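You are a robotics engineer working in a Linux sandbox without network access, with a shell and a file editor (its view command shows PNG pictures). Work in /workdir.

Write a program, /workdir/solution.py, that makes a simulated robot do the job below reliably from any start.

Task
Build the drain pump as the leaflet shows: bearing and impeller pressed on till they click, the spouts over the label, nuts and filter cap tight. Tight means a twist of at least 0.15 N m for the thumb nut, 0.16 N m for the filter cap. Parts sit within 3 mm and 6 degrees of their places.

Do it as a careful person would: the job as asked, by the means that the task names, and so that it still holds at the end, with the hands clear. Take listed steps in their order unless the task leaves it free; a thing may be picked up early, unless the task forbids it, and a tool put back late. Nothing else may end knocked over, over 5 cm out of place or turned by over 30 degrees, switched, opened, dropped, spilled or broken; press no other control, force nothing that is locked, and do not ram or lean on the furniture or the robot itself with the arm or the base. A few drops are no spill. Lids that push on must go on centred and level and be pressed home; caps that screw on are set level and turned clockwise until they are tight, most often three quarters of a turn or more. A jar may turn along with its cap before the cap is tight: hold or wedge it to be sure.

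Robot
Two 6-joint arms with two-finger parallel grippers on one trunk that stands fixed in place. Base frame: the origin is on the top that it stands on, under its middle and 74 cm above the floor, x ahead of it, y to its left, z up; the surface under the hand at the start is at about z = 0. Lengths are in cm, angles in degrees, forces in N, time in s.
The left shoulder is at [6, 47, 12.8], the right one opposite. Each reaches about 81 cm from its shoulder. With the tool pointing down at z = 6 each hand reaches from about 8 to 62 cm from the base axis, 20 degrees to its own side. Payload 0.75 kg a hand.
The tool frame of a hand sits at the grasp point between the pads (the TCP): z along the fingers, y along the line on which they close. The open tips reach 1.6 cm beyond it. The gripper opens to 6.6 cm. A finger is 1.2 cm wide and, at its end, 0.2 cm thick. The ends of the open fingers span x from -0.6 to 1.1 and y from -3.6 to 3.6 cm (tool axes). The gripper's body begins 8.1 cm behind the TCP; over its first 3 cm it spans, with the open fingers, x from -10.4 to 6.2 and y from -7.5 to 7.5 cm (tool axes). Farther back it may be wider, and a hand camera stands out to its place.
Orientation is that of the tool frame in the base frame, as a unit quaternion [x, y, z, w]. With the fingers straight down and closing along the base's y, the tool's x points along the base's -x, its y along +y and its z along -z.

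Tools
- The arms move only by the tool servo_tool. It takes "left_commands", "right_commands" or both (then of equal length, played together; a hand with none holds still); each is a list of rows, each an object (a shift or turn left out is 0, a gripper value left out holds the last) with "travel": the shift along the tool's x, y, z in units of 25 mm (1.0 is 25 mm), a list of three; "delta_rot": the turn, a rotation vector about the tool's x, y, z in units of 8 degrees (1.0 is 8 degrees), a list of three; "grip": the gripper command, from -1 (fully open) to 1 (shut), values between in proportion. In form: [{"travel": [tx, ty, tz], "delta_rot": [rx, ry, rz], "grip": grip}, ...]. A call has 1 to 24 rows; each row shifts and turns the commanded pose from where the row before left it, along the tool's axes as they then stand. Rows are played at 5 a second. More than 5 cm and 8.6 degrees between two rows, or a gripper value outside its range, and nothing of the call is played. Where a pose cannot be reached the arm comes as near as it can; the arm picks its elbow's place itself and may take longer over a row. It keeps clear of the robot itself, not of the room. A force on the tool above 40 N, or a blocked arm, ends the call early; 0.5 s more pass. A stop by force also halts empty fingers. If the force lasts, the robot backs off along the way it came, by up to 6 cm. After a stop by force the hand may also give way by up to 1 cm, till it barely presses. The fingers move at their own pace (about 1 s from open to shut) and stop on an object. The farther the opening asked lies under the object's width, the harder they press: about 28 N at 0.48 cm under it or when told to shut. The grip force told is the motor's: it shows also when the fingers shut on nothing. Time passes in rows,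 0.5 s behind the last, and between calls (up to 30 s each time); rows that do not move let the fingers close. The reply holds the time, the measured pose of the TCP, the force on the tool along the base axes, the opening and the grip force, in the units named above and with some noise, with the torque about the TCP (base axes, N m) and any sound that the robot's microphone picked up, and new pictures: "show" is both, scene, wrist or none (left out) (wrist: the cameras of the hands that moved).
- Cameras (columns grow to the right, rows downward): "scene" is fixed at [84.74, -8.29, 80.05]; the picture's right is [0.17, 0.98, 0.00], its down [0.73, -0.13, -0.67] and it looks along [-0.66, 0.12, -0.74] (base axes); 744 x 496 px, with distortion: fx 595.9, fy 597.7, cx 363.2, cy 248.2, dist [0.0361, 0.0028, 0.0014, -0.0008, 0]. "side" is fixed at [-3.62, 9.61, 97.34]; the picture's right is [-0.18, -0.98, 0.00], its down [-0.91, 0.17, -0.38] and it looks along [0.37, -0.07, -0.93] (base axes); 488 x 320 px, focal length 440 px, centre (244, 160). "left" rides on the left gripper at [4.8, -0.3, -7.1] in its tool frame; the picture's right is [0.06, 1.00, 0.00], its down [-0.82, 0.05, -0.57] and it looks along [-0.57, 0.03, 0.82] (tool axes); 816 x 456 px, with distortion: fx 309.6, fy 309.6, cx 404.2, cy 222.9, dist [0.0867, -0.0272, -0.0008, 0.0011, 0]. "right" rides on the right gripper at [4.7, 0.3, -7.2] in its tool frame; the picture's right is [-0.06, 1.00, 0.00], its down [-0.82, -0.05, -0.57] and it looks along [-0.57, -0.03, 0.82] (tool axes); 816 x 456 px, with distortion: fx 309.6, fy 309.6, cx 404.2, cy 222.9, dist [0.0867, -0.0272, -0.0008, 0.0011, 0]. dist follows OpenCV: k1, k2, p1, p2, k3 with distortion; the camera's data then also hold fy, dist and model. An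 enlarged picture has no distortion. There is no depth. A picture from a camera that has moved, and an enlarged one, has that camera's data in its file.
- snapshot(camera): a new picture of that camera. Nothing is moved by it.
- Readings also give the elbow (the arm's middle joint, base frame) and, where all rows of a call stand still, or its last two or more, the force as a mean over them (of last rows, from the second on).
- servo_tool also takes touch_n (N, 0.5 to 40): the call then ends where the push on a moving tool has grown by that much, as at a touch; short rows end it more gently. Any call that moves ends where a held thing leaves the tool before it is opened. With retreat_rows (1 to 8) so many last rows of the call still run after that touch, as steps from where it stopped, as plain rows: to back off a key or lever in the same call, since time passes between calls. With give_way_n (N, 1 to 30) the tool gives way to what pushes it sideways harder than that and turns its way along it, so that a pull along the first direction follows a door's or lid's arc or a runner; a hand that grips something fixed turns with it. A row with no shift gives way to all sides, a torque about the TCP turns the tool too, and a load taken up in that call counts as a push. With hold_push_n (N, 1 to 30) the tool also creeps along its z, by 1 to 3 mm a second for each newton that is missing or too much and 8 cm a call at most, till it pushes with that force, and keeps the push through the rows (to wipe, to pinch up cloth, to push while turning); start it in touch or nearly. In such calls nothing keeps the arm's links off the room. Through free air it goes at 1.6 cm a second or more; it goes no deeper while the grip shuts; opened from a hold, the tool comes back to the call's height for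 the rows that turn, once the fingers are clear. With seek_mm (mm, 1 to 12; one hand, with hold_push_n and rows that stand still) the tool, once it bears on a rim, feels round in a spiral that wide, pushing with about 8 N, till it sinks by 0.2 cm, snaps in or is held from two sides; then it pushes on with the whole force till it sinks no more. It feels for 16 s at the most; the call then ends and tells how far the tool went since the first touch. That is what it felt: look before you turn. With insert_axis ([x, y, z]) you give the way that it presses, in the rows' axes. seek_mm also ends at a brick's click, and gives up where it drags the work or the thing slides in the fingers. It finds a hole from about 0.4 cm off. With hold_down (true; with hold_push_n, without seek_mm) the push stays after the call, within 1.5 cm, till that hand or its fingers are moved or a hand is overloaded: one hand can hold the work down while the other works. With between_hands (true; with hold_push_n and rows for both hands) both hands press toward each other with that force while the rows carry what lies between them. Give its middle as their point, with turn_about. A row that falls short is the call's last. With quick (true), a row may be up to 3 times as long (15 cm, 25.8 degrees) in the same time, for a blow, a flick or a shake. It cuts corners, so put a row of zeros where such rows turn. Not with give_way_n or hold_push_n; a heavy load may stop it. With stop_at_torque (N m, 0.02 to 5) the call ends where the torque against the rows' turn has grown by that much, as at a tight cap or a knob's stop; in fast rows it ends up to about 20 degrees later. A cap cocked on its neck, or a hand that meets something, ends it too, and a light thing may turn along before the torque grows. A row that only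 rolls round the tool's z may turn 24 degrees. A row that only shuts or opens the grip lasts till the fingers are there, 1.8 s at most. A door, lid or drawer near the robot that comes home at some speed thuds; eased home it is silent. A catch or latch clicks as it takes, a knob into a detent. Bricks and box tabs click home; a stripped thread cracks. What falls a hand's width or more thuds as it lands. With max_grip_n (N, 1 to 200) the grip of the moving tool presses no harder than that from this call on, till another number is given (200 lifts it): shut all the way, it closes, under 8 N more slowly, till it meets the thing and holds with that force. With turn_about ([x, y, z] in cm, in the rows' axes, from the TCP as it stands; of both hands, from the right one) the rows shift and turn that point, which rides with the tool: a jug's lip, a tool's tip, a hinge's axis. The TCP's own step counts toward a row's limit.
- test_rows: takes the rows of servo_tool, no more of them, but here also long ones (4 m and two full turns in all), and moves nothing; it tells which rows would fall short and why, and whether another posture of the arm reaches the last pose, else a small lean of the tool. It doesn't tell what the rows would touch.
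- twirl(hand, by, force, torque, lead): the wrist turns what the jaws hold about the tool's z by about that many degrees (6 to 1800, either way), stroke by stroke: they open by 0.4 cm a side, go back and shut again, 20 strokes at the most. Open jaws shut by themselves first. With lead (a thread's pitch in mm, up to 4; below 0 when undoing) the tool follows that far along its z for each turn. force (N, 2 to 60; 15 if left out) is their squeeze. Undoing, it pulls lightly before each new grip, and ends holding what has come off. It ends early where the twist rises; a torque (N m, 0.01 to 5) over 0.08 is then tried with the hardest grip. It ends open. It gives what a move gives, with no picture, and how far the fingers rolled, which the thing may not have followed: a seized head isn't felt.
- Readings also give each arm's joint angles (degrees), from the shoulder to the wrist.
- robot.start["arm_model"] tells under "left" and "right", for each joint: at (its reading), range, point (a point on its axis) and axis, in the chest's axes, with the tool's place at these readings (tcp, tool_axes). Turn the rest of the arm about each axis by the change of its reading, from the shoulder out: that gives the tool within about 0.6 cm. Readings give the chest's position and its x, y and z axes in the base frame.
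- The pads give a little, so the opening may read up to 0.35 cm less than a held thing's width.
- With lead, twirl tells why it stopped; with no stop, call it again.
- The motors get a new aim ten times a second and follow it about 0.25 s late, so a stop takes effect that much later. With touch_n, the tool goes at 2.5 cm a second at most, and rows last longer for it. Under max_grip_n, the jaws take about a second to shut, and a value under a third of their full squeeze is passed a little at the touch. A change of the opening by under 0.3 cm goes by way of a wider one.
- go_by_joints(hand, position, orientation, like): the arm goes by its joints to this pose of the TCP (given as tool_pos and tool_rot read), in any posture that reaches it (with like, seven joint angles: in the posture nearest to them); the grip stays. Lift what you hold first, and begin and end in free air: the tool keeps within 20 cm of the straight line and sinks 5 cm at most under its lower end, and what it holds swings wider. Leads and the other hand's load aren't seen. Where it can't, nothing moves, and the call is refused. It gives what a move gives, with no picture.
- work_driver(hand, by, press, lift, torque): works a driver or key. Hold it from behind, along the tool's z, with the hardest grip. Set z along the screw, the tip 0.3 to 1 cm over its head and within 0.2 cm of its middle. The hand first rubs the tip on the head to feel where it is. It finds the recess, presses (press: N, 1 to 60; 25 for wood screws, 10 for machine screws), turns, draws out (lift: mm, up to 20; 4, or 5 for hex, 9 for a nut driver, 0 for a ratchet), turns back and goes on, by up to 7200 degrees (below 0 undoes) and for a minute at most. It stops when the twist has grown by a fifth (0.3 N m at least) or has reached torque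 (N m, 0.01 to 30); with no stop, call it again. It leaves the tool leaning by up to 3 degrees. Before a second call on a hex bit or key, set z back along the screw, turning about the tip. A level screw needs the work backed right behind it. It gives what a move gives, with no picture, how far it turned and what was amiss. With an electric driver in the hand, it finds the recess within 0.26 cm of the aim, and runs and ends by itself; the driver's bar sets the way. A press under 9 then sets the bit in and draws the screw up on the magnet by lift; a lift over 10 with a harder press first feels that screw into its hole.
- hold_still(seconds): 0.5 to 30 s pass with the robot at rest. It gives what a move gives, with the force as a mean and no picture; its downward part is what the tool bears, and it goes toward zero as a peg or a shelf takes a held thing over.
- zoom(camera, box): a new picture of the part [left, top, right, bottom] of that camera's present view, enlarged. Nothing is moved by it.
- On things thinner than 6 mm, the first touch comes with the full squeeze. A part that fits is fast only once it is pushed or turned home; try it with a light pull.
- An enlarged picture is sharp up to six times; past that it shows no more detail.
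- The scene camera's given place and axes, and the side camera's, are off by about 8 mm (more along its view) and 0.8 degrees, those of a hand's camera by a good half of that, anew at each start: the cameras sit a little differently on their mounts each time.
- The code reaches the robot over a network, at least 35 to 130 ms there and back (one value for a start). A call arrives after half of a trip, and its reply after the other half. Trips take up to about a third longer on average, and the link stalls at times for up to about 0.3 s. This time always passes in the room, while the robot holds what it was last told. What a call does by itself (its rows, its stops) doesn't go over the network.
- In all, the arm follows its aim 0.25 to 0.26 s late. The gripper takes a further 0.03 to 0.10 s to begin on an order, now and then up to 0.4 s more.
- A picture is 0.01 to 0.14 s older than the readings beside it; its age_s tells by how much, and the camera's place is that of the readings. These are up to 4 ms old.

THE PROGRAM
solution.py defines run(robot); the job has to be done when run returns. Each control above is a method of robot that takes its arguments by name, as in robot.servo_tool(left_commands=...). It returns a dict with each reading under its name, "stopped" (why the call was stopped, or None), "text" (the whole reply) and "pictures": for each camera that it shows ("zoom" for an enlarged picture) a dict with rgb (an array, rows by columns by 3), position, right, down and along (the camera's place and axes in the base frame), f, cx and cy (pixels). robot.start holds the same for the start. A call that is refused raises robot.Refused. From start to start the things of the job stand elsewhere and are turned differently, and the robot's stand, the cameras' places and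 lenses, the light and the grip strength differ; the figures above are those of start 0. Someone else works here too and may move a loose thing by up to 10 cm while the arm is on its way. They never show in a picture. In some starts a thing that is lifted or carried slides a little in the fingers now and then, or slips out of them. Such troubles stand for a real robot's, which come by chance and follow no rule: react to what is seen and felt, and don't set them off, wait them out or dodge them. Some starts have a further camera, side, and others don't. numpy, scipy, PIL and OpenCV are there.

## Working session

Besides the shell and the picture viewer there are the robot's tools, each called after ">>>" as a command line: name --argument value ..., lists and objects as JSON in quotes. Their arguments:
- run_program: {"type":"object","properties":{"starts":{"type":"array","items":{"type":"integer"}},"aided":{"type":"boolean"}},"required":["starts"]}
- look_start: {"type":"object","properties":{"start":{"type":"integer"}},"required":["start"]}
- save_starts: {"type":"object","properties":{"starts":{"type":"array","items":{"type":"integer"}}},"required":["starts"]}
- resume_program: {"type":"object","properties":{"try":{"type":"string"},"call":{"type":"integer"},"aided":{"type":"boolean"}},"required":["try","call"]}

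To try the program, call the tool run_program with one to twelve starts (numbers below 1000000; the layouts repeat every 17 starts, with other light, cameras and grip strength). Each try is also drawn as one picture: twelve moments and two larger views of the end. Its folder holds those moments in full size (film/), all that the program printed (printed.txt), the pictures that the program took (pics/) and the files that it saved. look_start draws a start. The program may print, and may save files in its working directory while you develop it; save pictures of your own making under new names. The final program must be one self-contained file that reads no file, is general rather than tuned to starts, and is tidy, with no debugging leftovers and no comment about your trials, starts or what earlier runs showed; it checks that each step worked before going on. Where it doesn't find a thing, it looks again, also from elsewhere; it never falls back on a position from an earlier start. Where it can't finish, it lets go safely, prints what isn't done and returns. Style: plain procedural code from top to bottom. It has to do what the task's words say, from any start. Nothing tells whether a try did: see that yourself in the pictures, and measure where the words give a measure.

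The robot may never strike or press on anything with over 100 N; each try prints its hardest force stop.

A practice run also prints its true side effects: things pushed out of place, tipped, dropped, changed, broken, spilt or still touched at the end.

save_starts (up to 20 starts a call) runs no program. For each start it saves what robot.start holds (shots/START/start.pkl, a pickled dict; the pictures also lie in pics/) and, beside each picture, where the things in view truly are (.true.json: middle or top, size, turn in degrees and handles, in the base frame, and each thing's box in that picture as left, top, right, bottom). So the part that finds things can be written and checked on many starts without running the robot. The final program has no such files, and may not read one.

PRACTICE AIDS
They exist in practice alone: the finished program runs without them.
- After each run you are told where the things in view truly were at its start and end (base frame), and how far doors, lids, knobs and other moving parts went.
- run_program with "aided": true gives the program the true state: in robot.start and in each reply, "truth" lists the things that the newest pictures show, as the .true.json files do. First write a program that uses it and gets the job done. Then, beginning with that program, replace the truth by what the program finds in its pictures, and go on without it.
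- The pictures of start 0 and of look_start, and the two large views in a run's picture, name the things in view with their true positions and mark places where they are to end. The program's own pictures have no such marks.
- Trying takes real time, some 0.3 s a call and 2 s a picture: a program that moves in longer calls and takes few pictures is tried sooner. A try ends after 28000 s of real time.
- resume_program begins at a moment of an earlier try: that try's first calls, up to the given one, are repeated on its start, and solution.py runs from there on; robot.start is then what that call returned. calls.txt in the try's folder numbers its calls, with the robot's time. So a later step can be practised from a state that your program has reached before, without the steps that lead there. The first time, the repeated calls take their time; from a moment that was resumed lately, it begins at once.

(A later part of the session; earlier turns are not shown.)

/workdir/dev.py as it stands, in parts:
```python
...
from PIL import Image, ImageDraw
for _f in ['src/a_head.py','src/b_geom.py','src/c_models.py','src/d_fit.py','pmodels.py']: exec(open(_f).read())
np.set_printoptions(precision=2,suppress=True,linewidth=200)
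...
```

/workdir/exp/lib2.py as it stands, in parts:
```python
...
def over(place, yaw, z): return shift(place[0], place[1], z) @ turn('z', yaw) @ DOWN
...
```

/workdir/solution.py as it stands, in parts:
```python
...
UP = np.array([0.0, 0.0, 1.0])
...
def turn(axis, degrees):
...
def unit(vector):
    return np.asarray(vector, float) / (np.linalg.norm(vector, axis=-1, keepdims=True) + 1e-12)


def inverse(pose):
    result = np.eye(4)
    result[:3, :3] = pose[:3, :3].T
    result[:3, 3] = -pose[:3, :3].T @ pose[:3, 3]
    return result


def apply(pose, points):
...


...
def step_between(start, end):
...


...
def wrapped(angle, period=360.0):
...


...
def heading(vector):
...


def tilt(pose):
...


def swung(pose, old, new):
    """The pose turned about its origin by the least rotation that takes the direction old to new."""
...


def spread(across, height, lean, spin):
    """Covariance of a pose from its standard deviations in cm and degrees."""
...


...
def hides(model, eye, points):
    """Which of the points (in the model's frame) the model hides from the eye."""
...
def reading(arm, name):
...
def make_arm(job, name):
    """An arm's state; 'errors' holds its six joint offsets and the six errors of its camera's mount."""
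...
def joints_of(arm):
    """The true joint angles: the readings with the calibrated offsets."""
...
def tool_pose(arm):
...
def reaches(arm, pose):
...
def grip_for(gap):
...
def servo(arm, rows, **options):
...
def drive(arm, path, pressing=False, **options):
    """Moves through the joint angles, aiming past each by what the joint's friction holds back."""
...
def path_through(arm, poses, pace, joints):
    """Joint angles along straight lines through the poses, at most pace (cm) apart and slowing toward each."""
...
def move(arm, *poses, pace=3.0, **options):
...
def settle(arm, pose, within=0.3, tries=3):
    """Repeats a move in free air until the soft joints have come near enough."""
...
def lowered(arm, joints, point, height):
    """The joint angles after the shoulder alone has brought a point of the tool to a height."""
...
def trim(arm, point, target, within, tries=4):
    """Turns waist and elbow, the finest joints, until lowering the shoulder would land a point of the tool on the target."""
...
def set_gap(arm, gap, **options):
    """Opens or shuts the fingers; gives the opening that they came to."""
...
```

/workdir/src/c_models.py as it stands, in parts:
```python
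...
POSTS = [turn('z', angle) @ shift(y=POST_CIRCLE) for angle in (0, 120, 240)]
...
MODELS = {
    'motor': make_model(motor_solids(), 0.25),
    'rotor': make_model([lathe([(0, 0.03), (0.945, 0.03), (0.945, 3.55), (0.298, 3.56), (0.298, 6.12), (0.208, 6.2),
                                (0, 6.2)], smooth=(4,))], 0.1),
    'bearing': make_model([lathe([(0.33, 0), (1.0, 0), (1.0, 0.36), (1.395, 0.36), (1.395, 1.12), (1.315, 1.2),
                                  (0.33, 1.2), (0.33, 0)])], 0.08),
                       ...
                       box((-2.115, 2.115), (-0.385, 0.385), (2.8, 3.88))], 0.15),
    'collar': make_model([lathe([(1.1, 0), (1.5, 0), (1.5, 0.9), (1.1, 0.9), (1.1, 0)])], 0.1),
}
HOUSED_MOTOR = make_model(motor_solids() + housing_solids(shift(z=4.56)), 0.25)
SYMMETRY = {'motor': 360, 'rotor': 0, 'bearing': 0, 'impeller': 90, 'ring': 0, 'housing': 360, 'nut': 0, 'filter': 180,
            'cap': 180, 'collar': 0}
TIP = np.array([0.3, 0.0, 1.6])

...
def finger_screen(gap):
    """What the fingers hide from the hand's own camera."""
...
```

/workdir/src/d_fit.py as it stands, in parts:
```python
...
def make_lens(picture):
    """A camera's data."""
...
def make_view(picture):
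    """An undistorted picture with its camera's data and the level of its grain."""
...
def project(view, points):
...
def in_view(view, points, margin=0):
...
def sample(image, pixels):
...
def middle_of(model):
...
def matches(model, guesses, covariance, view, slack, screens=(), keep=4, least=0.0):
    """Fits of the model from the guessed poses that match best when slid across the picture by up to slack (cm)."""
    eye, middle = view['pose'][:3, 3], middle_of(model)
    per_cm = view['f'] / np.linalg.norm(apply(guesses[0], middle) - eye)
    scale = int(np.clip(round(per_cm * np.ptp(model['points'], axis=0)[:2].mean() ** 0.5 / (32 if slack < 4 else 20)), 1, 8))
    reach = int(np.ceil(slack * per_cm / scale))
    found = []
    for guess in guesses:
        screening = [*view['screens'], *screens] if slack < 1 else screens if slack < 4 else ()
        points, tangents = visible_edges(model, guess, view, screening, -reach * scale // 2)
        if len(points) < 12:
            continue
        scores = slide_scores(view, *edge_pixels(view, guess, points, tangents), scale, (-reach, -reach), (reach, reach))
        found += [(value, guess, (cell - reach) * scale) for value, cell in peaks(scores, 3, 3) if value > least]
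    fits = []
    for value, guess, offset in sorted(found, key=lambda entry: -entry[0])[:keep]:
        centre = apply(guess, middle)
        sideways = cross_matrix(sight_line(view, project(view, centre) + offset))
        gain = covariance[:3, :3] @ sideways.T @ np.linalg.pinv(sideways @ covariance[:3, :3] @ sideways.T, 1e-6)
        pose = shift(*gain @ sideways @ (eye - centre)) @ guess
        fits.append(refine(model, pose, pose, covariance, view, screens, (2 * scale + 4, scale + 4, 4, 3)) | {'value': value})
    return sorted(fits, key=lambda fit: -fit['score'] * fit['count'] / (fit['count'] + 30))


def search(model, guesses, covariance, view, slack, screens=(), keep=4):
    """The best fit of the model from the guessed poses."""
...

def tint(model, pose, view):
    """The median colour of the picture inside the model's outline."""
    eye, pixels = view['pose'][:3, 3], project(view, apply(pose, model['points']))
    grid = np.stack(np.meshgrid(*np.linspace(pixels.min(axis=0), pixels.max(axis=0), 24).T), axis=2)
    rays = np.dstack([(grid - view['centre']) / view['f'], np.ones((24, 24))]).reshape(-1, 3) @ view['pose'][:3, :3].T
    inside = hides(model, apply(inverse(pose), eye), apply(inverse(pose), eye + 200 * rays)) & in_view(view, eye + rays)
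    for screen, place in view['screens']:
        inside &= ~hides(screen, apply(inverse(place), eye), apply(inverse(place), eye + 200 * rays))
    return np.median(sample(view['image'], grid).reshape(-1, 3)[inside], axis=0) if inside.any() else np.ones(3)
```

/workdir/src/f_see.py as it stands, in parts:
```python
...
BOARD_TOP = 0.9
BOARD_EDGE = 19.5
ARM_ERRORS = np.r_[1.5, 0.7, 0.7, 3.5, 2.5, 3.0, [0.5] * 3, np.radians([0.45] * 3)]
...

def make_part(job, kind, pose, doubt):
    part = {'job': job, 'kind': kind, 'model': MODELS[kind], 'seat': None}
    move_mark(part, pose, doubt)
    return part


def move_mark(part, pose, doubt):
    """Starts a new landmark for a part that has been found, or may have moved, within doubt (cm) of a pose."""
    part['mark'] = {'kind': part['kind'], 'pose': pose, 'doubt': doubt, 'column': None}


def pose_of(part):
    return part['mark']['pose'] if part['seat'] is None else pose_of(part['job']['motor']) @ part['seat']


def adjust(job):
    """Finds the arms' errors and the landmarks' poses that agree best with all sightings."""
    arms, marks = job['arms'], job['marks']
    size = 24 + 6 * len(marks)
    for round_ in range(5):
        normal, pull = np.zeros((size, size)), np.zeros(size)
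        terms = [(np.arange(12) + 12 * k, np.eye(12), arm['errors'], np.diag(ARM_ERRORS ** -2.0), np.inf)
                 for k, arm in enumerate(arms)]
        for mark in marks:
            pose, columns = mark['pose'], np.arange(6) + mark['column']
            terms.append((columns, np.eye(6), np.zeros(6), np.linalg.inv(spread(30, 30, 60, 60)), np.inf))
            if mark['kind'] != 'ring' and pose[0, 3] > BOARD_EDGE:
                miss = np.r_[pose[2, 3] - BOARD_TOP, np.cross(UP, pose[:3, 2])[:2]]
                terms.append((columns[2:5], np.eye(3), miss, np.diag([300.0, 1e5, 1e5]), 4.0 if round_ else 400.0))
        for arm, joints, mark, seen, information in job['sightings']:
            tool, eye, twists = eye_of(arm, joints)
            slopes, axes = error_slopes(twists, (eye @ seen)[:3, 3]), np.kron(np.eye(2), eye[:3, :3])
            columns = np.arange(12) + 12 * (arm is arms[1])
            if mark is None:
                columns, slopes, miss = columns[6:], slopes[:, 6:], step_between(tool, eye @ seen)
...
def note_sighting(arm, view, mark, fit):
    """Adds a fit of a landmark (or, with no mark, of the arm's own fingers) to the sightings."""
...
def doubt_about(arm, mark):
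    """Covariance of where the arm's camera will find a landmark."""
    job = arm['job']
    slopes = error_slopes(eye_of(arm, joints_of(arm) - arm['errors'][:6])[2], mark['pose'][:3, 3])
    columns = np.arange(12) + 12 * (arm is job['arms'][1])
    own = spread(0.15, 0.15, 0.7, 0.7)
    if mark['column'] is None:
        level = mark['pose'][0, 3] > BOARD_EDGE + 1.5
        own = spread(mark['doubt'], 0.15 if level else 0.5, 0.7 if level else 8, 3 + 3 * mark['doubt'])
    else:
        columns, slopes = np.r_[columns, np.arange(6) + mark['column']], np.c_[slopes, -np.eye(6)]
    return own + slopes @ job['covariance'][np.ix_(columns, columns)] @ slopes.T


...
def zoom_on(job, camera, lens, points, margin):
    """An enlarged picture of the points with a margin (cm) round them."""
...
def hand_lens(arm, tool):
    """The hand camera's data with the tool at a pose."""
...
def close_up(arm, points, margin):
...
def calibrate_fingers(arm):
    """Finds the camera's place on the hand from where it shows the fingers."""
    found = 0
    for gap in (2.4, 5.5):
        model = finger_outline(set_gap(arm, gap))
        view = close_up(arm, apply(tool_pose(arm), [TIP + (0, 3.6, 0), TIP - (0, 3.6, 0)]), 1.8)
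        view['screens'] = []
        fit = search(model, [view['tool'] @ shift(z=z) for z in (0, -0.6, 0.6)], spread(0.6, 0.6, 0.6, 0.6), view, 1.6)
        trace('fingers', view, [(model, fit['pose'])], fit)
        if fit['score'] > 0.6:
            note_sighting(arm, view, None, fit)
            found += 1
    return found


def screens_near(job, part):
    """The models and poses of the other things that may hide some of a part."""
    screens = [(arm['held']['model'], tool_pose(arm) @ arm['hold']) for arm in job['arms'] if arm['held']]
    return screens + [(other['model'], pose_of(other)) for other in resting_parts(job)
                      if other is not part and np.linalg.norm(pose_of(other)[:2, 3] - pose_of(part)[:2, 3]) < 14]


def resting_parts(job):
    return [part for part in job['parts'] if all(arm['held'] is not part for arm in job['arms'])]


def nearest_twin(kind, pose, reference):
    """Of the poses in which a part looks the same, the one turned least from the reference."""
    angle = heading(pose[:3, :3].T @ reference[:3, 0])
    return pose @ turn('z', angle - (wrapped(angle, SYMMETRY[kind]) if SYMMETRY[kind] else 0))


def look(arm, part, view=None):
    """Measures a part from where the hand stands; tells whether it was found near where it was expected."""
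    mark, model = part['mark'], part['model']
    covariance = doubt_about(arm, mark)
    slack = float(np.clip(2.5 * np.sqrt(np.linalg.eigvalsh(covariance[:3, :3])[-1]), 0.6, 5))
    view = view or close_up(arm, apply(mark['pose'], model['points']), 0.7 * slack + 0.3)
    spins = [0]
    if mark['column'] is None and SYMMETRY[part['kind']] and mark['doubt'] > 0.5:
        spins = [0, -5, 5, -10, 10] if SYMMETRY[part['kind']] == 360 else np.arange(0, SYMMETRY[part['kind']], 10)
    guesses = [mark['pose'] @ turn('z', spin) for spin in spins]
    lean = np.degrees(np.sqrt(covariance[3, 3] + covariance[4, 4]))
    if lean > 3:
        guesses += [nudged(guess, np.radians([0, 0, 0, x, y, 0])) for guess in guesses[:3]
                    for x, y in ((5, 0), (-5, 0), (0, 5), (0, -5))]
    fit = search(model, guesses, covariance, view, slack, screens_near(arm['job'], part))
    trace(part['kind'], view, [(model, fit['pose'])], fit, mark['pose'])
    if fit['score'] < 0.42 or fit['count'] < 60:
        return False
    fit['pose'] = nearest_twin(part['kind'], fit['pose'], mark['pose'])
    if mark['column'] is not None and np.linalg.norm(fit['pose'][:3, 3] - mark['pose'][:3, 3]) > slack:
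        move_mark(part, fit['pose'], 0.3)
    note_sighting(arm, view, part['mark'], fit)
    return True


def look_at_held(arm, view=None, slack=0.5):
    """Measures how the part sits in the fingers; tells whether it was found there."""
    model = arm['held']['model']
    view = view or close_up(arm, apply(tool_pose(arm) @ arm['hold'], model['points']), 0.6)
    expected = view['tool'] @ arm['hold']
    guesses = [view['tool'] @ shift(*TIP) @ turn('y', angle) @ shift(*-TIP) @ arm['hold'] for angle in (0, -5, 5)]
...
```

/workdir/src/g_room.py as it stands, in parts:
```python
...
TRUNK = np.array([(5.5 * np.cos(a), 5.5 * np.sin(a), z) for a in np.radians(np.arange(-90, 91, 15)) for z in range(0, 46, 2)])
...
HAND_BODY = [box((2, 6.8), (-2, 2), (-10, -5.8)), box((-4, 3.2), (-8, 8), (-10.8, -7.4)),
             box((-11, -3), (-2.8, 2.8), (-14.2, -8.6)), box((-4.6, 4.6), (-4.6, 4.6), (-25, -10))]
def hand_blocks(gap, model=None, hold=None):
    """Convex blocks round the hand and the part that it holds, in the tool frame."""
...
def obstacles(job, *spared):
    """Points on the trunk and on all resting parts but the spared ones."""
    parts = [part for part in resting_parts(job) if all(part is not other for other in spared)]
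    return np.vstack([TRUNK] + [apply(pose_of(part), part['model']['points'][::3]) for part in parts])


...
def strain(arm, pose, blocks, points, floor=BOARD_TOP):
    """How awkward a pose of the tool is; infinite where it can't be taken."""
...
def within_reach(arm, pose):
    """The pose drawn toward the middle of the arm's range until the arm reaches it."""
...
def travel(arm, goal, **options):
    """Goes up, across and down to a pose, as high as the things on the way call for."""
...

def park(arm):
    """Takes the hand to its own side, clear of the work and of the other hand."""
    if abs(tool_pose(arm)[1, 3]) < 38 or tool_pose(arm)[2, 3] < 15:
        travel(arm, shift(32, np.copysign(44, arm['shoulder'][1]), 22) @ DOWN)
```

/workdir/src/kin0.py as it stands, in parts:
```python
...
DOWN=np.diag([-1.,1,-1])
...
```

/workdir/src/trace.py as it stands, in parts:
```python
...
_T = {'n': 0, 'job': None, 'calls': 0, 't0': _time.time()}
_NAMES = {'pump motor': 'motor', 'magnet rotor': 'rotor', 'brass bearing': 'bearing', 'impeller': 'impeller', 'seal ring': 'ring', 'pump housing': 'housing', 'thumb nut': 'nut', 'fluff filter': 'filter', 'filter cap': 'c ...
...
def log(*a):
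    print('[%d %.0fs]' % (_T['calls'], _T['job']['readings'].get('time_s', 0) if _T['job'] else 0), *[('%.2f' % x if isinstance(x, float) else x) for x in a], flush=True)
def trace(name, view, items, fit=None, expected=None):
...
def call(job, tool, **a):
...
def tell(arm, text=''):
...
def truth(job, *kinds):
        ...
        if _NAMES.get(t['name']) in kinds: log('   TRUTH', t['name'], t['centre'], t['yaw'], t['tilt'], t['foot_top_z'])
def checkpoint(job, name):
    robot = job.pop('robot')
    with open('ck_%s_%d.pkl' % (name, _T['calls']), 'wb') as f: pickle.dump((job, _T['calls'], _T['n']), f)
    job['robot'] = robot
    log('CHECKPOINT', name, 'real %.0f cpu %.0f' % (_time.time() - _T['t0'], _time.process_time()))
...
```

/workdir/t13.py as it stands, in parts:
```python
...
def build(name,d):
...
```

```bash
cd /workdir && mkdir -p old && cp -r src old/src1 && rm src/kin0.py src/mot0.py src/h_hand.py src/i_fit.py && python - <<'E'
s=open('src/c_models.py').read()
s=s.replace("[(1.1, 0), (1.5, 0), (1.5, 0.9), (1.1, 0.9), (1.1, 0)]","[(0.99, 0), (1.405, 0), (1.405, 0.7), (0.99, 0.7), (0.99, 0)]")
s=s.replace("""TIP = np""","""# The ranges of log(red / green) and log(blue / green); parts that aren't listed are grey.
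GREY = ((-0.5, 0.25), (-0.4, 0.3))
COLOURS = {'bearing': ((-0.15, 0.7), (-3.0, -0.5)), 'impeller': ((-2.5, -0.4), (-1.5, -0.1)), 'ring': ((0.15, 2.2), (-0.8, 0.2)),
           'filter': ((-1.8, -0.25), (0.2, 1.2)), 'collar': ((0.0, 0.45), (-0.85, -0.18))}
TIP = np""")
open('src/c_models.py','w').write(s)

s=open('src/d_fit.py').read()
s=s.replace(" | {'value': value})",")")
old=s[s.index('def tint'):]
new='''def has_colour(kind, pose, view):
    """Whether the picture has a part's colour inside its outline."""
    eye, pixels = view['pose'][:3, 3], project(view, apply(pose, MODELS[kind]['points']))
    grid = np.stack(np.meshgrid(*np.linspace(pixels.min(axis=0), pixels.max(axis=0), 24).T), axis=2)
    far = apply(view['pose'], 200 * np.dstack([(grid - view['centre']) / view['f'], np.ones((24, 24))]).reshape(-1, 3))
    inside = hides(MODELS[kind], apply(inverse(pose), eye), apply(inverse(pose), far)) & in_view(view, far)
    for screen, place in view['screens']:
        inside &= ~hides(screen, apply(inverse(place), eye), apply(inverse(place), far))
    if not inside.any():
        return False
    red, green, blue = np.log(np.median(sample(view['image'], grid).reshape(-1, 3)[inside], axis=0) + 4)
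    return all(low < value < high for value, (low, high) in zip((red - green, blue - green), COLOURS.get(kind, GREY)))


'''
s=s.replace(old,new); open('src/d_fit.py','w').write(s)

s=open('src/f_see.py').read()
old=s[s.index('def make_part'):s.index('def pose_of')]
new='''def move_mark(part, pose, doubt):
    """Starts a new landmark for a part that has been found, or may have moved, within doubt (cm) of a pose."""
    level = part['kind'] != 'ring' and pose[0, 3] > BOARD_EDGE and tilt(pose) < 8 and pose[2, 3] < BOARD_TOP + 2
    part['mark'], part['seat'] = {'pose': pose, 'doubt': doubt, 'level': level, 'column': None}, None


def lose(part, place):
    """Forgets where a part is, but for a place at which to begin the search."""
    part['mark'], part['seat'], part['hint'] = None, None, place[:2]


def located(part):
    return (part if part['seat'] is None else part['job']['motor'])['mark'] is not None


'''
s=s.replace(old,new)
s=s.replace("BOARD_EDGE = 19.5","BOARD_EDGE = 21.0")
s=s.replace("if mark['kind'] != 'ring' and pose[0, 3] > BOARD_EDGE:","if mark['level']:")
s=s.replace("""        level = mark['pose'][0, 3] > BOARD_EDGE + 1.5
        own = spread(mark['doubt'], 0.15 if level else 0.5, 0.7 if level else 8, 3 + 3 * mark['doubt'])""","""        own = spread(mark['doubt'], 0.15 if mark['level'] else 0.5, 0.7 if mark['level'] else 8, 5)""")
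s=s.replace('''def pose_of(part):
    return part['mark']['pose'] if part['seat'] is None else pose_of(part['job']['motor']) @ part['seat']
''','''def pose_of(part):
    return part['mark']['pose'] if part['seat'] is None else pose_of(part['job']['motor']) @ part['seat']


def points_of(part):
    return apply(pose_of(part), part['model']['points'][::3])


def distance(a, b):
    """The distance of two poses along the board."""
    return np.linalg.norm(a[:2, 3] - b[:2, 3])
''')
s=s.replace("""    found = 0
    for gap in (2.4, 5.5):""","""    for gap in (2.4, 5.5):""").replace("""            found += 1
    return found
""","").replace("fit['pose'])], fit)\n","fit['pose'])], fit)  # DEV\n")
old=s[s.index('def screens_near'):]
new='''def resting_parts(job):
    return [part for part in job['parts'] if located(part) and all(arm['held'] is not part for arm in job['arms'])]


def screens_near(job, part):
    """The models and poses of the other things that may hide some of a part."""
    screens = [(arm['held']['model'], tool_pose(arm) @ arm['hold']) for arm in job['arms'] if arm['held']]
    return screens + [(other['model'], pose_of(other)) for other in resting_parts(job)
                      if other is not part and distance(pose_of(other), pose_of(part)) < 14]


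def nearest_twin(kind, pose, reference):
    """Of the poses in which a part looks the same, the one turned least from the reference."""
    angle = heading(pose[:3, :3].T @ reference[:3, 0])
    return pose @ turn('z', angle - (wrapped(angle, SYMMETRY[kind]) if SYMMETRY[kind] else 0))


def leaning(model, pose, angle):
    """A pose of a model, and the same leant about its middle in six directions."""
    middle = shift(*middle_of(model))
    return [pose] + [pose @ middle @ turn('z', way) @ turn('y', angle) @ turn('z', -way) @ inverse(middle)
                     for way in range(0, 360, 60)]


def look(arm, part, least=0.42):
    """Measures a part from where the hand stands; tells whether it was found near where it was expected."""
    kind, mark, model = part['kind'], part['mark'], part['model']
    covariance, screens = doubt_about(arm, mark), screens_near(arm['job'], part)
    slack = float(np.clip(2.8 * np.sqrt(np.linalg.eigvalsh(covariance[:3, :3])[-1]), 0.6, 8))
    unsure = np.degrees(np.sqrt(covariance[3, 3] + covariance[4, 4])) > 3
    spins = [0]
    if mark['column'] is None and SYMMETRY[kind] and mark['doubt'] > 0.5:
        spins = np.arange(-15, 15.1, 5 / mark['doubt']) * mark['doubt'] if SYMMETRY[kind] == 360 else range(0, SYMMETRY[kind], 10)
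    guesses = [mark['pose'] @ turn('z', spin) for spin in spins] + unsure * leaning(model, mark['pose'], 7)
    view = close_up(arm, points_of(part), 0.7 * slack + 0.3)
    fits = [fit for fit in matches(model, guesses, covariance, view, slack, screens)
            if slack < 2.5 or has_colour(kind, fit['pose'], view)]
    if fits and (slack > 2.5 or unsure):
        trace('rough ' + kind, view, [(model, fits[0]['pose'])], fits[0], mark['pose'])  # DEV
        view = close_up(arm, apply(fits[0]['pose'], model['points']), 0.8)
        fits = matches(model, leaning(model, fits[0]['pose'], 4)[:7 if unsure else 1], covariance, view, 0.8, screens)
    trace(kind, view, [(model, fit['pose']) for fit in fits[:1]], *((fits[0], mark['pose']) if fits else ()))  # DEV
    if not fits or fits[0]['score'] < least or fits[0]['count'] < 60:
        return False
    fit = fits[0] | {'pose': nearest_twin(kind, fits[0]['pose'], mark['pose'])}
    if mark['column'] is not None and distance(fit['pose'], mark['pose']) > slack:
        move_mark(part, fit['pose'], 0.3)
    note_sighting(arm, view, part['mark'], fit)
    return True


def look_afresh(arm, part, doubts=(0.3, 2.0)):
    """Measures a part that may have shifted, ever more widely; a part that isn't there counts as lost."""
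    for doubt in doubts:
        move_mark(part, pose_of(part), doubt)
        if look(arm, part):
            return True
    lose(part, pose_of(part)[:3, 3])
    return False


def look_at_held(arm):
    """Measures how the part sits in the fingers; tells whether it was found there."""
    model = arm['held']['model']
    view = close_up(arm, apply(tool_pose(arm) @ arm['hold'], model['points']), 0.7)
    for slack, angles in ((0.5, (0, -5, 5)), (0.95, range(-24, 25, 6))):
        guesses = [view['tool'] @ shift(*TIP) @ turn('y', angle) @ shift(*-TIP) @ arm['hold'] for angle in angles]
        fit = search(model, guesses, spread(0.3, 0.3, 4, 4), view, slack)
        trace('held ' + arm['held']['kind'], view, [(model, fit['pose'])], fit, view['tool'] @ arm['hold'])  # DEV
        if fit['score'] > 0.4 and fit['count'] > 40:
            arm['hold'] = inverse(view['tool']) @ fit['pose']
            return True
    return False


def look_at_fitted(arm, part, seat):
    """Measures a part on the pump near its seat; gives its pose in the seat's frame, or None."""
    kind, model = part['kind'], part['model']
    expected, screens = pose_of(arm['job']['motor']) @ seat, screens_near(arm['job'], part)
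    view = close_up(arm, apply(expected, model['points']), 1.6)
    spins = range(0, SYMMETRY[kind], 15) if 0 < SYMMETRY[kind] < 360 else [0]
    near = [expected @ shift(z=rise) @ turn('z', spin) for rise in (0, 0.6, 1.4) for spin in spins]
    far = [pose for rise in (0.3, 1.6, 4) for spin in spins
           for pose in leaning(model, expected @ shift(z=rise) @ turn('z', spin), 8)]
    for guesses, covariance, slack in ((near, spread(0.08, 0.6, 2, 6), 0.7), (far, spread(0.3, 0.8, 6, 6), 0.95)):
        fit = search(model, guesses, covariance, view, slack, screens)
        trace('fitted ' + kind, view, [(model, fit['pose'])], fit, expected)  # DEV
        if fit['score'] > 0.45 and fit['count'] > 25:
            return inverse(expected) @ fit['pose']
    return None


'''
s=s.replace(old,new); open('src/f_see.py','w').write(s)

s=open('src/g_room.py').read()
s=s.replace("[apply(pose_of(part), part['model']['points'][::3]) for part in parts]","[points_of(part) for part in parts]")
old=s[s.index('def park'):]
new='''def park(arm):
    """Takes the hand to its own side, clear of the work and of the other hand."""
    if abs(tool_pose(arm)[1, 3]) < 38 or tool_pose(arm)[2, 3] < 15:
        travel(arm, shift(32, np.copysign(44, arm['shoulder'][1]), 22) @ DOWN, pace=4.5)


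def make_way(arm):
    for other in arm['job']['arms']:
        if other is not arm:
            park(other)


'''
s=s.replace(old,new); open('src/g_room.py','w').write(s)
E
cat > src/h_find.py <<'E'
# ---------------------------------------------------------------- finding the parts

KIT = ('motor', 'housing', 'cap', 'ring', 'filter', 'impeller', 'bearing', 'collar', 'rotor', 'nut', 'nut', 'nut')
SURE = {'motor': 0.45, 'housing': 0.5, 'filter': 0.48, 'impeller': 0.48, 'nut': 0.62}


def stances(kind, place, tipped):
    """The poses in which a part may rest at a place: standing, or else leaning off the board's edge or fallen over."""
    spins = [turn('z', spin) for spin in range(0, SYMMETRY[kind] or 1, 6 if SYMMETRY[kind] == 360 else 15)]
    if not tipped:
        return [shift(*place, BOARD_TOP + 0.7 * (kind == 'ring')) @ spin for spin in spins]
    if SYMMETRY[kind] == 360:
        return [shift(*place, 0.7) @ turn('y', -9) @ spin for spin in spins]
    turns = [turn('z', way) @ turn('y', angle) for angle, step in ((20, 45), (40, 30), (62, 24), (90, 20), (180, 360))
             for way in range(0, 360, step)]
    poses = [lean @ spin @ shift(*-middle_of(MODELS[kind])) for lean in turns for spin in spins[::3]]
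    return [shift(*place, 0.5 - apply(pose, MODELS[kind]['points'])[:, 2].min()) @ pose for pose in poses]


def girth(part):
    return np.hypot(*part['model']['points'][:, :2].T).mean()


def plausible(part, fit, view):
    """Whether a fit lies on the board, has the part's colour and isn't where another part is."""
    middle = fit['pose'] @ shift(*middle_of(part['model']))
    bottom = apply(fit['pose'], part['model']['points'])[:, 2].min()
    return (7 < middle[0, 3] < 52 and abs(bottom - BOARD_TOP) < 2.2 and has_colour(part['kind'], fit['pose'], view)
            and all(distance(middle, pose_of(other)) > 0.9 * (girth(part) + girth(other)) for other in resting_parts(part['job'])))


def recognise(job, views, slack, doubt, tipped=False):
    """Looks for the missing parts within slack (cm) of the places that the (view, place) pairs show."""
    for kind in dict.fromkeys(KIT):
        parts = [part for part in job['parts'] if part['kind'] == kind and part['mark'] is None and part['seat'] is None]
        if not parts or tipped and kind == 'collar':
            continue
        fits, covariance = [], spread(5, 0.5, 10, 10) if tipped else spread(5, 0.3, 2, 5)
        for view, place in views:
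            found = matches(parts[0]['model'], stances(kind, place, tipped), covariance, view, slack, (), 3 + 3 * tipped, 0.08)
            fits += [(fit, view) for fit in found if fit['score'] > SURE.get(kind, 0.55) - 0.1 and fit['count'] > 100]
            if sum(fit['score'] > 0.65 and plausible(parts[0], fit, view) for fit, view in fits) > 9 * (kind == 'nut'):
                break
        for fit, view in sorted(fits, key=lambda entry: -entry[0]['score']):
            if parts and plausible(parts[0], fit, view):
                trace('found ' + kind, view, [(parts[0]['model'], fit['pose'])], fit)  # DEV
                move_mark(parts[0], fit['pose'], doubt)
                parts.pop(0)['checked'] = False


def patch_of_board(place, half, heights=(0, 7)):
    return np.array([(place[0] + x, place[1] + y, z) for x in (-half, 0, half) for y in (-half, 0, half) for z in heights])


def scan_scene(job):
    """Looks for the missing parts in enlarged pictures of the fixed camera."""
    places = [(x, y) for y in (0, -20, 20, -40, 40) for x in (38, 18)]
    views = [(make_view(zoom_on(job, 'scene', job['scene'], patch_of_board(place, 10), 2)), place) for place in places]
    recognise(job, views, 12, 1.0)


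def share_seen(arm, tool, points):
    """The share of the points that the hand's camera has in plain view from a pose of the tool."""
    lens = hand_lens(arm, tool)
    eye, middle = lens['pose'][:3, 3], shift(*points.mean(axis=0))
    screens = [(finger_screen(reading(arm, 'finger_gap') if arm['held'] else 6.6), tool)]
    screens += [(arm['held']['model'], tool @ arm['hold'])] if arm['held'] else []
    screens += [(part['model'], pose_of(part)) for part in resting_parts(arm['job'])
                if SYMMETRY[part['kind']] >= 180 and 2.5 < distance(pose_of(part), middle) < 14]
    seen = in_view(lens, points, 8) & (unit(eye - points)[:, 2] > 0.55)
    for screen, place in screens:
        seen &= ~hides(screen, apply(inverse(place), eye), apply(inverse(place), points))
    return seen.mean()


def visit(job, points, arm=None):
    """Takes a hand to a new vantage from which its camera shows the points; gives that arm."""
    middle = points.mean(axis=0)
    arm = arm or min(job['arms'], key=lambda arm: np.linalg.norm(middle - arm['shoulder']) + 12 * bool(arm['held'])
                     + 0.2 * np.linalg.norm(middle - tool_pose(arm)[:3, 3]))
    make_way(arm)
    blocks, others, start = hand_blocks(6.6, arm['held'] and arm['held']['model'], arm['hold']), obstacles(job), tool_pose(arm)
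    poses = [shift(*middle[:2], 17 + 0.3 * middle[2]) @ turn('z', way) @ shift(x=-back) @ DOWN
             for way in range(0, 360, 20) for back in (12, 7)]
    costs = [strain(arm, pose, blocks, others) + distance(pose, start) / 80 + 2 * (distance(pose, start) < 5) for pose in poses]
    best = min(np.argsort(costs)[:12], key=lambda k: costs[k] - 4 * share_seen(arm, poses[k], points))
    travel(arm, poses[best], **{} if arm['held'] else {'gap': 6.6})
    return arm


def check_finds(job):
    """Looks closely at each newly found part, and forgets those that prove to be something else."""
    for part in job['parts']:
        if located(part) and not part['checked'] and part['kind'] != 'collar':
            arm = visit(job, points_of(part))
            for other in resting_parts(job):
                if other['seat'] is None and (other is part or share_seen(arm, tool_pose(arm), points_of(other)) > 0.85):
                    other['checked'] |= look(arm, other, SURE.get(other['kind'], 0.55))
            part['checked'] = part['checked'] or look(arm, part, SURE.get(part['kind'], 0.55))
            if not part['checked']:
                lose(part, pose_of(part)[:3, 3])


def find(job, wanted):
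    """Searches the board for those of the wanted parts that are missing; tells whether all are located."""
    if not all(map(located, wanted)):
        scan_scene(job)
    check_finds(job)
    places = [np.array([x, y]) for x in (13, 23, 33, 43) for y in range(-45, 46, 10)]
    while places and not all(map(located, wanted)):
        hint = next(part['hint'] for part in wanted if not located(part))
        places.sort(key=lambda place: np.linalg.norm(place - hint))
        arm = visit(job, patch_of_board(places[0], 5, [2]))
        shown = [k == 0 or share_seen(arm, tool_pose(arm), patch_of_board(place, 5, [2])) > 0.85 for k, place in enumerate(places)]
        views = [(close_up(arm, patch_of_board(place, 5), 1.5), place) for place, show in zip(places, shown) if show]
        for view, place in views: trace('cell %d %d' % tuple(place), view, [])  # DEV
        places = [place for place, show in zip(places, shown) if not show]
        for tipped in (False, True):
            recognise(job, views, 6.5, 0.4, tipped)
            for part in job['parts']:
                if located(part) and not part['checked']:
                    part['checked'] = look(arm, part, SURE.get(part['kind'], 0.55))
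                    if not part['checked'] and not tipped and part['kind'] != 'collar':
                        lose(part, pose_of(part)[:3, 3])
        check_finds(job)
    return all(map(located, wanted))


E
cat > src/i_hand.py <<'E'
# ---------------------------------------------------------------- picking parts up and putting them down

ANY_TURN = range(0, 360, 15)


def make_grip(height, depth, width, opening, turns=ANY_TURN):
    """The fingers meet a part at a height on its axis, where it is so wide, and reach past that by depth."""
    return {'height': height, 'depth': depth, 'width': width, 'opening': opening, 'turns': turns}


GRIPS = {'motor': make_grip(5.1, 0.35, 5.4, 6.6, range(30, 360, 60)),
         'rotor': make_grip(5.6, 0.4, 0.6, 2.5),
         'bearing': make_grip(0.8, 0.3, 2.75, 4.2),
         'impeller': make_grip(1.0, 0.4, 1.55, 3.2, range(45, 360, 90)),
         'ring': make_grip(0.25, 0.3, 6.2, 6.6),
         'housing': make_grip(6.5, 0.5, 5.0, 6.6, [side + extra for side in (90, 270) for extra in range(-30, 31, 15)]),
         'nut': make_grip(1.0, 0.35, 2.18, 3.8),
         'filter': make_grip(4.5, 0.4, 0.48, 2.5, (0, 180)),
         'cap': make_grip(1.8, 0.5, 5.8, 6.6)}
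SIDE_GRIPS = {'rotor': make_grip(2.6, 0.6, 1.9, 3.6), 'filter': make_grip(2.7, 0.8, 3.8, 5.6, range(0, 360, 10))}


def grasp_pose(grip, spin, lean):
    """The tool's pose in the part's frame."""
    return shift(z=grip['height']) @ turn('z', spin) @ DOWN @ turn('y', lean) @ shift(-TIP[0], 0, grip['depth'] - TIP[2])


def grasps(part, leans, grip):
    """The ways to take a part as (strain, arm, grip, pose of the tool on the part), the easiest first."""
    job, options = part['job'], []
    points, blocks = obstacles(job, part), hand_blocks(grip['opening'])
    floor = min(BOARD_TOP, points_of(part)[:, 2].min() + 0.1)
    for lean in leans:
        for spin in grip['turns']:
            grasp = grasp_pose(grip, spin, lean)
            pose = pose_of(part) @ grasp
            if tilt(pose) > 125 and abs(pose[2, 1]) < 0.35:
                extra = (lean / 30) ** 2 + ((180 - tilt(pose)) / 30) ** 2 + 4 * abs(pose[2, 1])
                options += [(strain(arm, pose, blocks, points, floor) + extra, arm, grip, grasp) for arm in job['arms']
                            if reaches(arm, shift(z=2.5) @ pose) and strain(arm, pose @ shift(z=-2.5), blocks, points) < np.inf]
    return sorted((option for option in options if option[0] < np.inf), key=lambda option: option[0])


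def height_over(arm, pose):
    return tool_pose(arm)[2, 3] - pose[2, 3]


def thread_in(arm, point, mouth, goal):
    """Lines a point of the tool up with a narrow place, the mouth, and goes through it toward the goal (both tool poses)."""
    move(arm, shift(z=0.6) @ mouth, pace=1.2, rest=1)
    settle(arm, shift(z=0.6) @ mouth)
    target = apply(mouth, point)
    trim(arm, point, target, 0.07)
    tell(arm, 'trimmed %s' % target)  # DEV
    path = [lowered(arm, joints_of(arm), point, target[2] + rise) for rise in (0.2, -0.1, -0.3)]
    drive(arm, path + path_through(arm, [goal], 0.5, path[-1]), rest=1)


def descend(arm, goal):
    """Goes straight to a pose and corrects what the joints' friction leaves over, unless something is in the way."""
    move(arm, goal, pace=1.0, rest=1)
    if height_over(arm, goal) < 0.6:
        settle(arm, goal, 0.2, 2)


def holds(arm, width):
    return max(width - 0.45, 0.15) < reading(arm, 'finger_gap') < width + 0.25


def still_holds(arm):
    """Whether the part is still in the fingers; one that isn't counts as lost."""
    if arm['held'] and reading(arm, 'finger_gap') < 0.15:
        lose(arm['held'], tool_pose(arm)[:3, 3])
        arm['held'] = None
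    return bool(arm['held'])


def back_off(arm, length):
    move(arm, within_reach(arm, tool_pose(arm) @ shift(z=-length)), pace=1.2, rest=1)


def pick_up(part, arm, grip, grasp):
    """Takes a part and lifts it; tells whether it is in the fingers."""
    make_way(arm)
    planned = pose_of(part) @ grasp
    travel(arm, planned @ shift(z=-4.5), gap=grip['opening'])
    if not look(arm, part) and not look_afresh(arm, part, [2.0]):
        return False
    goal = pose_of(part) @ grasp
    if distance(goal, planned) > 1.5 or np.linalg.norm(step_between(planned, goal)[3:]) > 0.2:
        return False
    if grip['opening'] - grip['width'] < 1:
        top = min(part['model']['points'][:, 2].max() - grip['height'], 1.0) + grip['depth']
        thread_in(arm, TIP, goal @ shift(z=-top), goal)
    else:
        move(arm, goal @ shift(z=-2), pace=1.5)
        descend(arm, goal)
    tell(arm, 'down %s' % apply(goal, TIP)); truth(arm['job'], part['kind'])  # DEV
    set_gap(arm, 0)
    tell(arm, 'shut')  # DEV
    if not holds(arm, grip['width']):
        set_gap(arm, grip['opening'])
        back_off(arm, 4)
        look_afresh(arm, part)
        return False
    arm['held'], arm['hold'] = part, inverse(tool_pose(arm)) @ pose_of(part)
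    arm['hold'][1, 3] -= apply(arm['hold'], (0, 0, grip['height']))[1]
    move(arm, within_reach(arm, shift(z=3) @ tool_pose(arm)), pace=1.5, rest=1)
    return still_holds(arm)


def let_go(arm, length=3.5):
    set_gap(arm, reading(arm, 'finger_gap') + 0.9)
    arm['held'] = None
    back_off(arm, length)


def set_down_pose(arm, part, hold, spots):
    """The tool's pose that best stands a held part on one of the spots, or lays it there if it is upside down."""
    points, blocks = obstacles(arm['job'], part), hand_blocks(GRIPS[part['kind']]['opening'])
    upright = hold[2, 2] < 0.5
    for angle in (0, 12, -12, 22, -22) if upright else (80, -80):
        for spot in spots:
            poses = []
            for spin in [0] if part['kind'] == 'motor' else range(0, 360, 20):
                pose = spot @ turn('z', spin) @ inverse(hold) @ turn('y', angle)
                poses.append(shift(z=BOARD_TOP - apply(pose @ hold, part['model']['points'])[:, 2].min()) @ pose)
            costs = [strain(arm, pose, blocks, points) + strain(arm, shift(z=3) @ pose, blocks, points) for pose in poses]
            if min(costs) < np.inf:
                return poses[int(np.argmin(costs))]
    return None


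def set_down(arm, spots):
    """Puts the held part down on one of the spots."""
    part = arm['held']
    look_at_held(arm)
    goal = set_down_pose(arm, part, arm['hold'], spots)
    if goal is None:
        goal = tool_pose(arm)
    travel(arm, shift(z=2.5) @ goal)
    if not still_holds(arm):
        return
    look_at_held(arm)
    bottom = apply(goal @ arm['hold'], part['model']['points'])[:, 2].min()
    goal = shift(z=BOARD_TOP - bottom - 0.1) @ goal
    move(arm, goal, pace=0.8, rest=1)
    if height_over(arm, goal) > 0.3:
        move(arm, goal, rest=1)
    tell(arm, 'set down')  # DEV
    pose = tool_pose(arm) @ arm['hold']
    move_mark(part, swung(shift(z=BOARD_TOP - pose[2, 3]) @ pose, pose[:3, 2], UP) if tilt(pose) < 45 else pose, 0.5)
    let_go(arm, 4.5)
    look_afresh(arm, part, (0.5, 2.0))


def free_spots(part, site):
    """Places on the board where a part is clear of the others and of the pump's site, the best first."""
    job, radius = part['job'], np.hypot(*part['model']['points'][:, :2].T).max()
    points, options = np.vstack([obstacles(job, part), job['rack']]), []
    for spot in (shift(x, y, BOARD_TOP) for x in np.arange(22.5, 41, 2.5) for y in np.arange(-37.5, 38, 2.5)):
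        room = min(np.linalg.norm(points[:, :2] - spot[:2, 3], axis=1).min(), distance(spot, site) - 11) - radius
        reach = min(np.linalg.norm(spot[:2, 3] - arm['shoulder'][:2]) for arm in job['arms'])
        if room > 1.5 and reach < 52:
            options.append((8 / min(room, 7) + distance(spot, pose_of(part)) / 25, spot))
    return [spot for _, spot in sorted(options, key=lambda option: option[0])]


def relocate(part, spots):
    """Takes a part in whatever way there is and stands it on one of the spots."""
    fallen = tilt(pose_of(part)) > 45
    grip = SIDE_GRIPS.get(part['kind'], GRIPS[part['kind']]) if fallen else GRIPS[part['kind']]
    leans = (0, -10, 10) if SYMMETRY[part['kind']] == 360 else range(-150, 151, 10)
    options = grasps(part, leans, grip) or grasps(part, leans, SIDE_GRIPS.get(part['kind'], grip))
    for _, arm, grip, grasp in options[:16]:
        if set_down_pose(arm, part, inverse(grasp), spots[:3] + spots[3:60:6]) is not None:
            log('RELOCATE', part['kind'], arm['name'], _, 'lean', 180 - tilt(grasp), 'tool tilt', 180 - tilt(pose_of(part) @ grasp))  # DEV
            if pick_up(part, arm, grip, grasp):
                set_down(arm, spots[:3] + spots[3:60:6])
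            return
    raise RuntimeError(f"there is no way to take the {part['kind']}")


E
cat > src/j_fit.py <<'E'
# ---------------------------------------------------------------- fitting parts to the pump

# The height of each part over the motor's foot where it first meets the pump, and where it comes to rest.
HEIGHTS = {'rotor': (4.59, 0.6), 'bearing': (6.8, 4.25), 'impeller': (6.8, 5.5), 'ring': (5.4, 4.59),
           'housing': (6.2, 4.56), 'nut': (9.3, 8.62), 'filter': (12.15, 8.05), 'cap': (12.15, 11.8)}
CLICKING = ('bearing', 'impeller')


def fitting_turn(arm, kind, site, hold):
    """The strain and the turn about the site's axis with which the arm best fits a part that it holds so."""
    entry, seat = HEIGHTS[kind]
    place = pose_of(arm['job']['motor']) @ site
    points, blocks = obstacles(arm['job']), hand_blocks(min(GRIPS[kind]['width'] + 0.8, 6.6))
    options = []
    for spin in [0] if kind == 'housing' else ANY_TURN:
        low, high = (place @ shift(z=height) @ turn('z', spin) @ inverse(hold) for height in (seat + 0.35, entry + 1.2))
        options.append((strain(arm, low, blocks, points) if reaches(arm, high) else np.inf, spin))
    return min(options)


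def press_home(arm, seat, clicks):
    """Pushes down toward a pose of the tool, ever harder while the click that is due isn't heard, and eases off."""
    for beyond in (0.6, 0.6, 0.6) if clicks else (0.5,):
        depth = max(height_over(arm, seat), 0) + beyond
        move(arm, shift(z=-depth) @ tool_pose(arm), pace=0.6, rest=1, pressing=True)
        tell(arm, 'pressed %.2f' % height_over(arm, seat))  # DEV
        if 'snap' in arm['job']['heard'] or reading(arm, 'force')[2] > 24 or height_over(arm, seat) < -0.35:
            break
    drive(arm, [joints_of(arm)])


def insert(arm, site):
    """Lowers the held part onto its site and presses it home; tells whether it went in."""
    job, kind = arm['job'], arm['held']['kind']
    motor, (entry, seat) = job['motor'], HEIGHTS[kind]
    for _ in range(4):
        if not find(job, [motor]):
            return False
        cost, spin = fitting_turn(arm, kind, site, arm['hold'])
        if cost == np.inf:
            return False
        make_way(arm)
        travel(arm, pose_of(motor) @ site @ shift(z=entry + 2) @ turn('z', spin) @ inverse(arm['hold']))
        if not still_holds(arm):
            return False
        look_at_held(arm)
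        before = pose_of(motor)
        if not look_afresh(arm, motor) or distance(pose_of(motor), before) > 1:
            continue
        mouth = pose_of(motor) @ site @ shift(z=entry) @ turn('z', spin) @ inverse(arm['hold'])
        thread_in(arm, arm['hold'][:3, 3], mouth, shift(z=-min(entry - seat + 0.3, 1.1)) @ mouth)
        tell(arm, 'entered %.2f' % height_over(arm, mouth)); truth(job, kind, 'motor')  # DEV
        if kind != 'cap' and height_over(arm, mouth) > -0.45 and still_holds(arm):
            servo(arm, [{}] * 3, seek_mm=4, hold_push_n=5)
            arm['lag'] = np.zeros(6)
            tell(arm, 'sought %.2f' % height_over(arm, mouth))  # DEV
        if not still_holds(arm):
            return False
        if kind == 'cap' or height_over(arm, mouth) < -0.45:
            press_home(arm, shift(z=seat - entry) @ mouth, kind in CLICKING)
            return True
        move(arm, shift(z=1.5) @ mouth, pace=1, rest=1)
    return False


def tamp(arm, part):
    """Presses a part on the shaft home with the fingertips."""
    top = pose_of(part) @ shift(z=part['model']['points'][:, 2].max())
    goal = shift(*top[:3, 3] - apply(tool_pose(arm), TIP)) @ tool_pose(arm)
    set_gap(arm, GRIPS[part['kind']]['width'] - 1.3)
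    thread_in(arm, TIP, shift(z=0.6) @ goal, goal)
    press_home(arm, goal, True)
    back_off(arm, 3.5)


def misfit(arm, part):
    """How a part sits on the pump, as its pose in its seat's frame; None if it can't be seen there."""
    job = arm['job']
    for attempt in range(2):
        if attempt:
            if not find(job, [job['motor']]):
                raise RuntimeError('the pump is nowhere to be seen')
            visit(job, points_of(part), arm)
        if look_afresh(arm, job['motor']) and (pose := look_at_fitted(arm, part, part['seat'])) is not None:
            return pose
    return None


def sits_right(kind, pose):
    return (np.hypot(*pose[:2, 3]) < 0.28 and pose[2, 3] < 0.28 and tilt(pose) < (3 if kind in ('ring', 'housing', 'cap') else 6)
            and (kind != 'housing' or abs(heading(pose[:3, 0])) < 4))


def leave_fitted(arm, site):
    """Lets go of the part on its seat and checks it; tells whether it sits there."""
    job, part = arm['job'], arm['held']
    kind, seat = part['kind'], site @ shift(z=HEIGHTS[part['kind']][1])
    felt = inverse(pose_of(job['motor']) @ seat) @ tool_pose(arm) @ arm['hold']
    let_go(arm)
    part['seat'] = seat
    pose = misfit(arm, part)
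    for _ in range(2):
        if kind in CLICKING and located(part) and (job['heard'].count('snap') <= job['heard'].count('pop')):
            tamp(arm, part)
            pose = misfit(arm, part)
    log('MISFIT', kind, 'felt', felt[:3, 3], 'seen', None if pose is None else (pose[:3, 3], round(tilt(pose), 1))); truth(job, kind, 'motor')  # DEV
    if pose is None and felt[2, 3] > 0.35:
        lose(part, tool_pose(arm)[:3, 3])
    elif pose is not None and not sits_right(kind, pose):
        move_mark(part, pose_of(part) @ pose, 0.3)
    return part['seat'] is not None


def plan_fit(job, kind, sites):
    """The easiest way to take a part of this kind straight to one of the sites, as (part, arm, grip, grasp, site)."""
    options = []
    for part in resting_parts(job):
        if part['kind'] == kind and part['seat'] is None and tilt(pose_of(part)) < 5 and pose_of(part)[2, 3] < BOARD_TOP + 2:
            options += [(cost + fitting_turn(arm, kind, site, inverse(grasp))[0], part, arm, grip, grasp, site)
                        for cost, arm, grip, grasp in grasps(part, [0], GRIPS[kind])[:12 if kind == 'housing' else 3]
                        for site in sites]
    best = min(options, key=lambda option: option[0], default=[np.inf])
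    return best[1:] if best[0] < np.inf else None


def fit_part(job, kind, sites):
    """Puts a part of this kind on one of the sites of the pump; gives the part and the site."""
    motor = job['motor']
    for _ in range(9):
        part = max((part for part in job['parts'] if part['kind'] == kind and part['seat'] is None), key=located)
        if not find(job, [motor, part]) and not find(job, [motor, part]):
            raise RuntimeError(f"the {kind if located(motor) else 'motor'} is nowhere to be seen")
        plan = plan_fit(job, kind, sites)
        if plan is None:
            relocate(part, free_spots(part, pose_of(motor)))
            continue
        part, arm, grip, grasp, site = plan
        log('FIT', kind, arm['name'])  # DEV
        if pick_up(part, arm, grip, grasp):
            job['heard'] = []
            if insert(arm, site):
                if leave_fitted(arm, site):
                    return part, site
            elif still_holds(arm):
                set_down(arm, free_spots(part, tool_pose(arm)))
    raise RuntimeError(f"the {kind} won't go on")


# ---------------------------------------------------------------- screwing the nuts and the cap down

# The fingertips' height over the motor's foot, a stroke's angle, the opening between strokes, the push (N) that keeps
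# the pump from turning along, and the part's height when it is tight.
THREADS = {'nut': {'tips': 8.95, 'stroke': 92, 'opening': 2.8, 'push': 6, 'tight': 8.02},
           'cap': {'tips': 12.4, 'stroke': 230, 'opening': 6.6, 'push': 4, 'tight': 10.9}}
TIGHT_TWIST = 0.2


def rolls(angle, step=23.5, gap=None):
    count = int(np.ceil(abs(angle) / step)) or 1
    rows = [{'delta_rot': [0, 0, angle / count / 8]} for _ in range(count)]
    return rows if gap is None else [rows[0] | {'grip': grip_for(gap)}] + rows[1:]


def screwing_pose(job, kind, site):
    """The arm that best turns a nut or the cap, and its tool's pose in the motor's frame in the middle of a stroke."""
    thread, options = THREADS[kind], []
    for arm in job['arms']:
        for spin in (90, 270) if kind == 'nut' else ANY_TURN:
            middle = site @ shift(z=thread['tips'] + TIP[2]) @ turn('z', spin) @ DOWN
            ends = [pose_of(job['motor']) @ middle @ shift(z=-2.5) @ turn('z', share * thread['stroke']) for share in (-0.5, 0, 0.5)]
            cost = sum(strain(arm, pose, HAND_BODY, TRUNK) for pose in ends) + distance(tool_pose(arm), ends[0]) / 10
            options.append((cost, arm, middle))
    cost, arm, middle = min(options, key=lambda option: option[0])
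    if cost == np.inf:
        raise RuntimeError(f'no hand can turn the {kind}')
    return arm, middle


def turn_back(arm, pose, gap):
    """Opens the fingers round the nut or cap and brings the tool back to a pose."""
    set_gap(arm, gap)
    servo(arm, rolls(heading((inverse(tool_pose(arm)) @ pose @ turn('z', 130))[:3, 0]) - 130))
    arm['lag'] = np.zeros(6)
    settle(arm, shift(*(tool_pose(arm) - pose)[:2, 3]) @ pose, 0.25, 2)
    tell(arm, 'back %s' % apply(pose, TIP))  # DEV


def tighten(arm, push, idle):
    """Turns on in short steps while pressing the pump down; tells whether the twist rose over the idle one to tight."""
    set_gap(arm, 0)
    twists = [0.0]
    while len(twists) < 5 and max(twists) < TIGHT_TWIST + 0.06:
        servo(arm, [{}] * (3 if len(twists) == 1 else 0) + rolls(7, 3.5), hold_push_n=push)
        twists.append(reading(arm, 'wrist_torque')[2] - idle)
        tell(arm, 'tighten %.2f' % twists[-1])  # DEV
    return max(twists) > TIGHT_TWIST


def screw_down(arm, kind, middle):
    """Turns a nut or the cap clockwise, stroke by stroke about a pose of the tool; tells whether it came tight."""
    thread, wide = THREADS[kind], min(THREADS[kind]['opening'] + 1, 6.6)
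    start = middle @ turn('z', -thread['stroke'] / 2)
    travel(arm, shift(z=2.5) @ middle, gap=wide)
    thread_in(arm, (0, 0, TIP[2]), shift(z=1.3 if kind == 'nut' else 2.2) @ middle, middle)
    tell(arm, 'straddle %s' % apply(middle, TIP))  # DEV
    set_gap(arm, 0)
    if not holds(arm, GRIPS[kind]['width']):
        return False
    servo(arm, rolls(45, 9), hold_push_n=3)
    tell(arm, 'first')  # DEV
    turn_back(arm, start, thread['opening'])
    idle, rows = [], rolls(thread['stroke'], gap=0)
    stroke = rolls(-thread['stroke'], gap=thread['opening']) + rows
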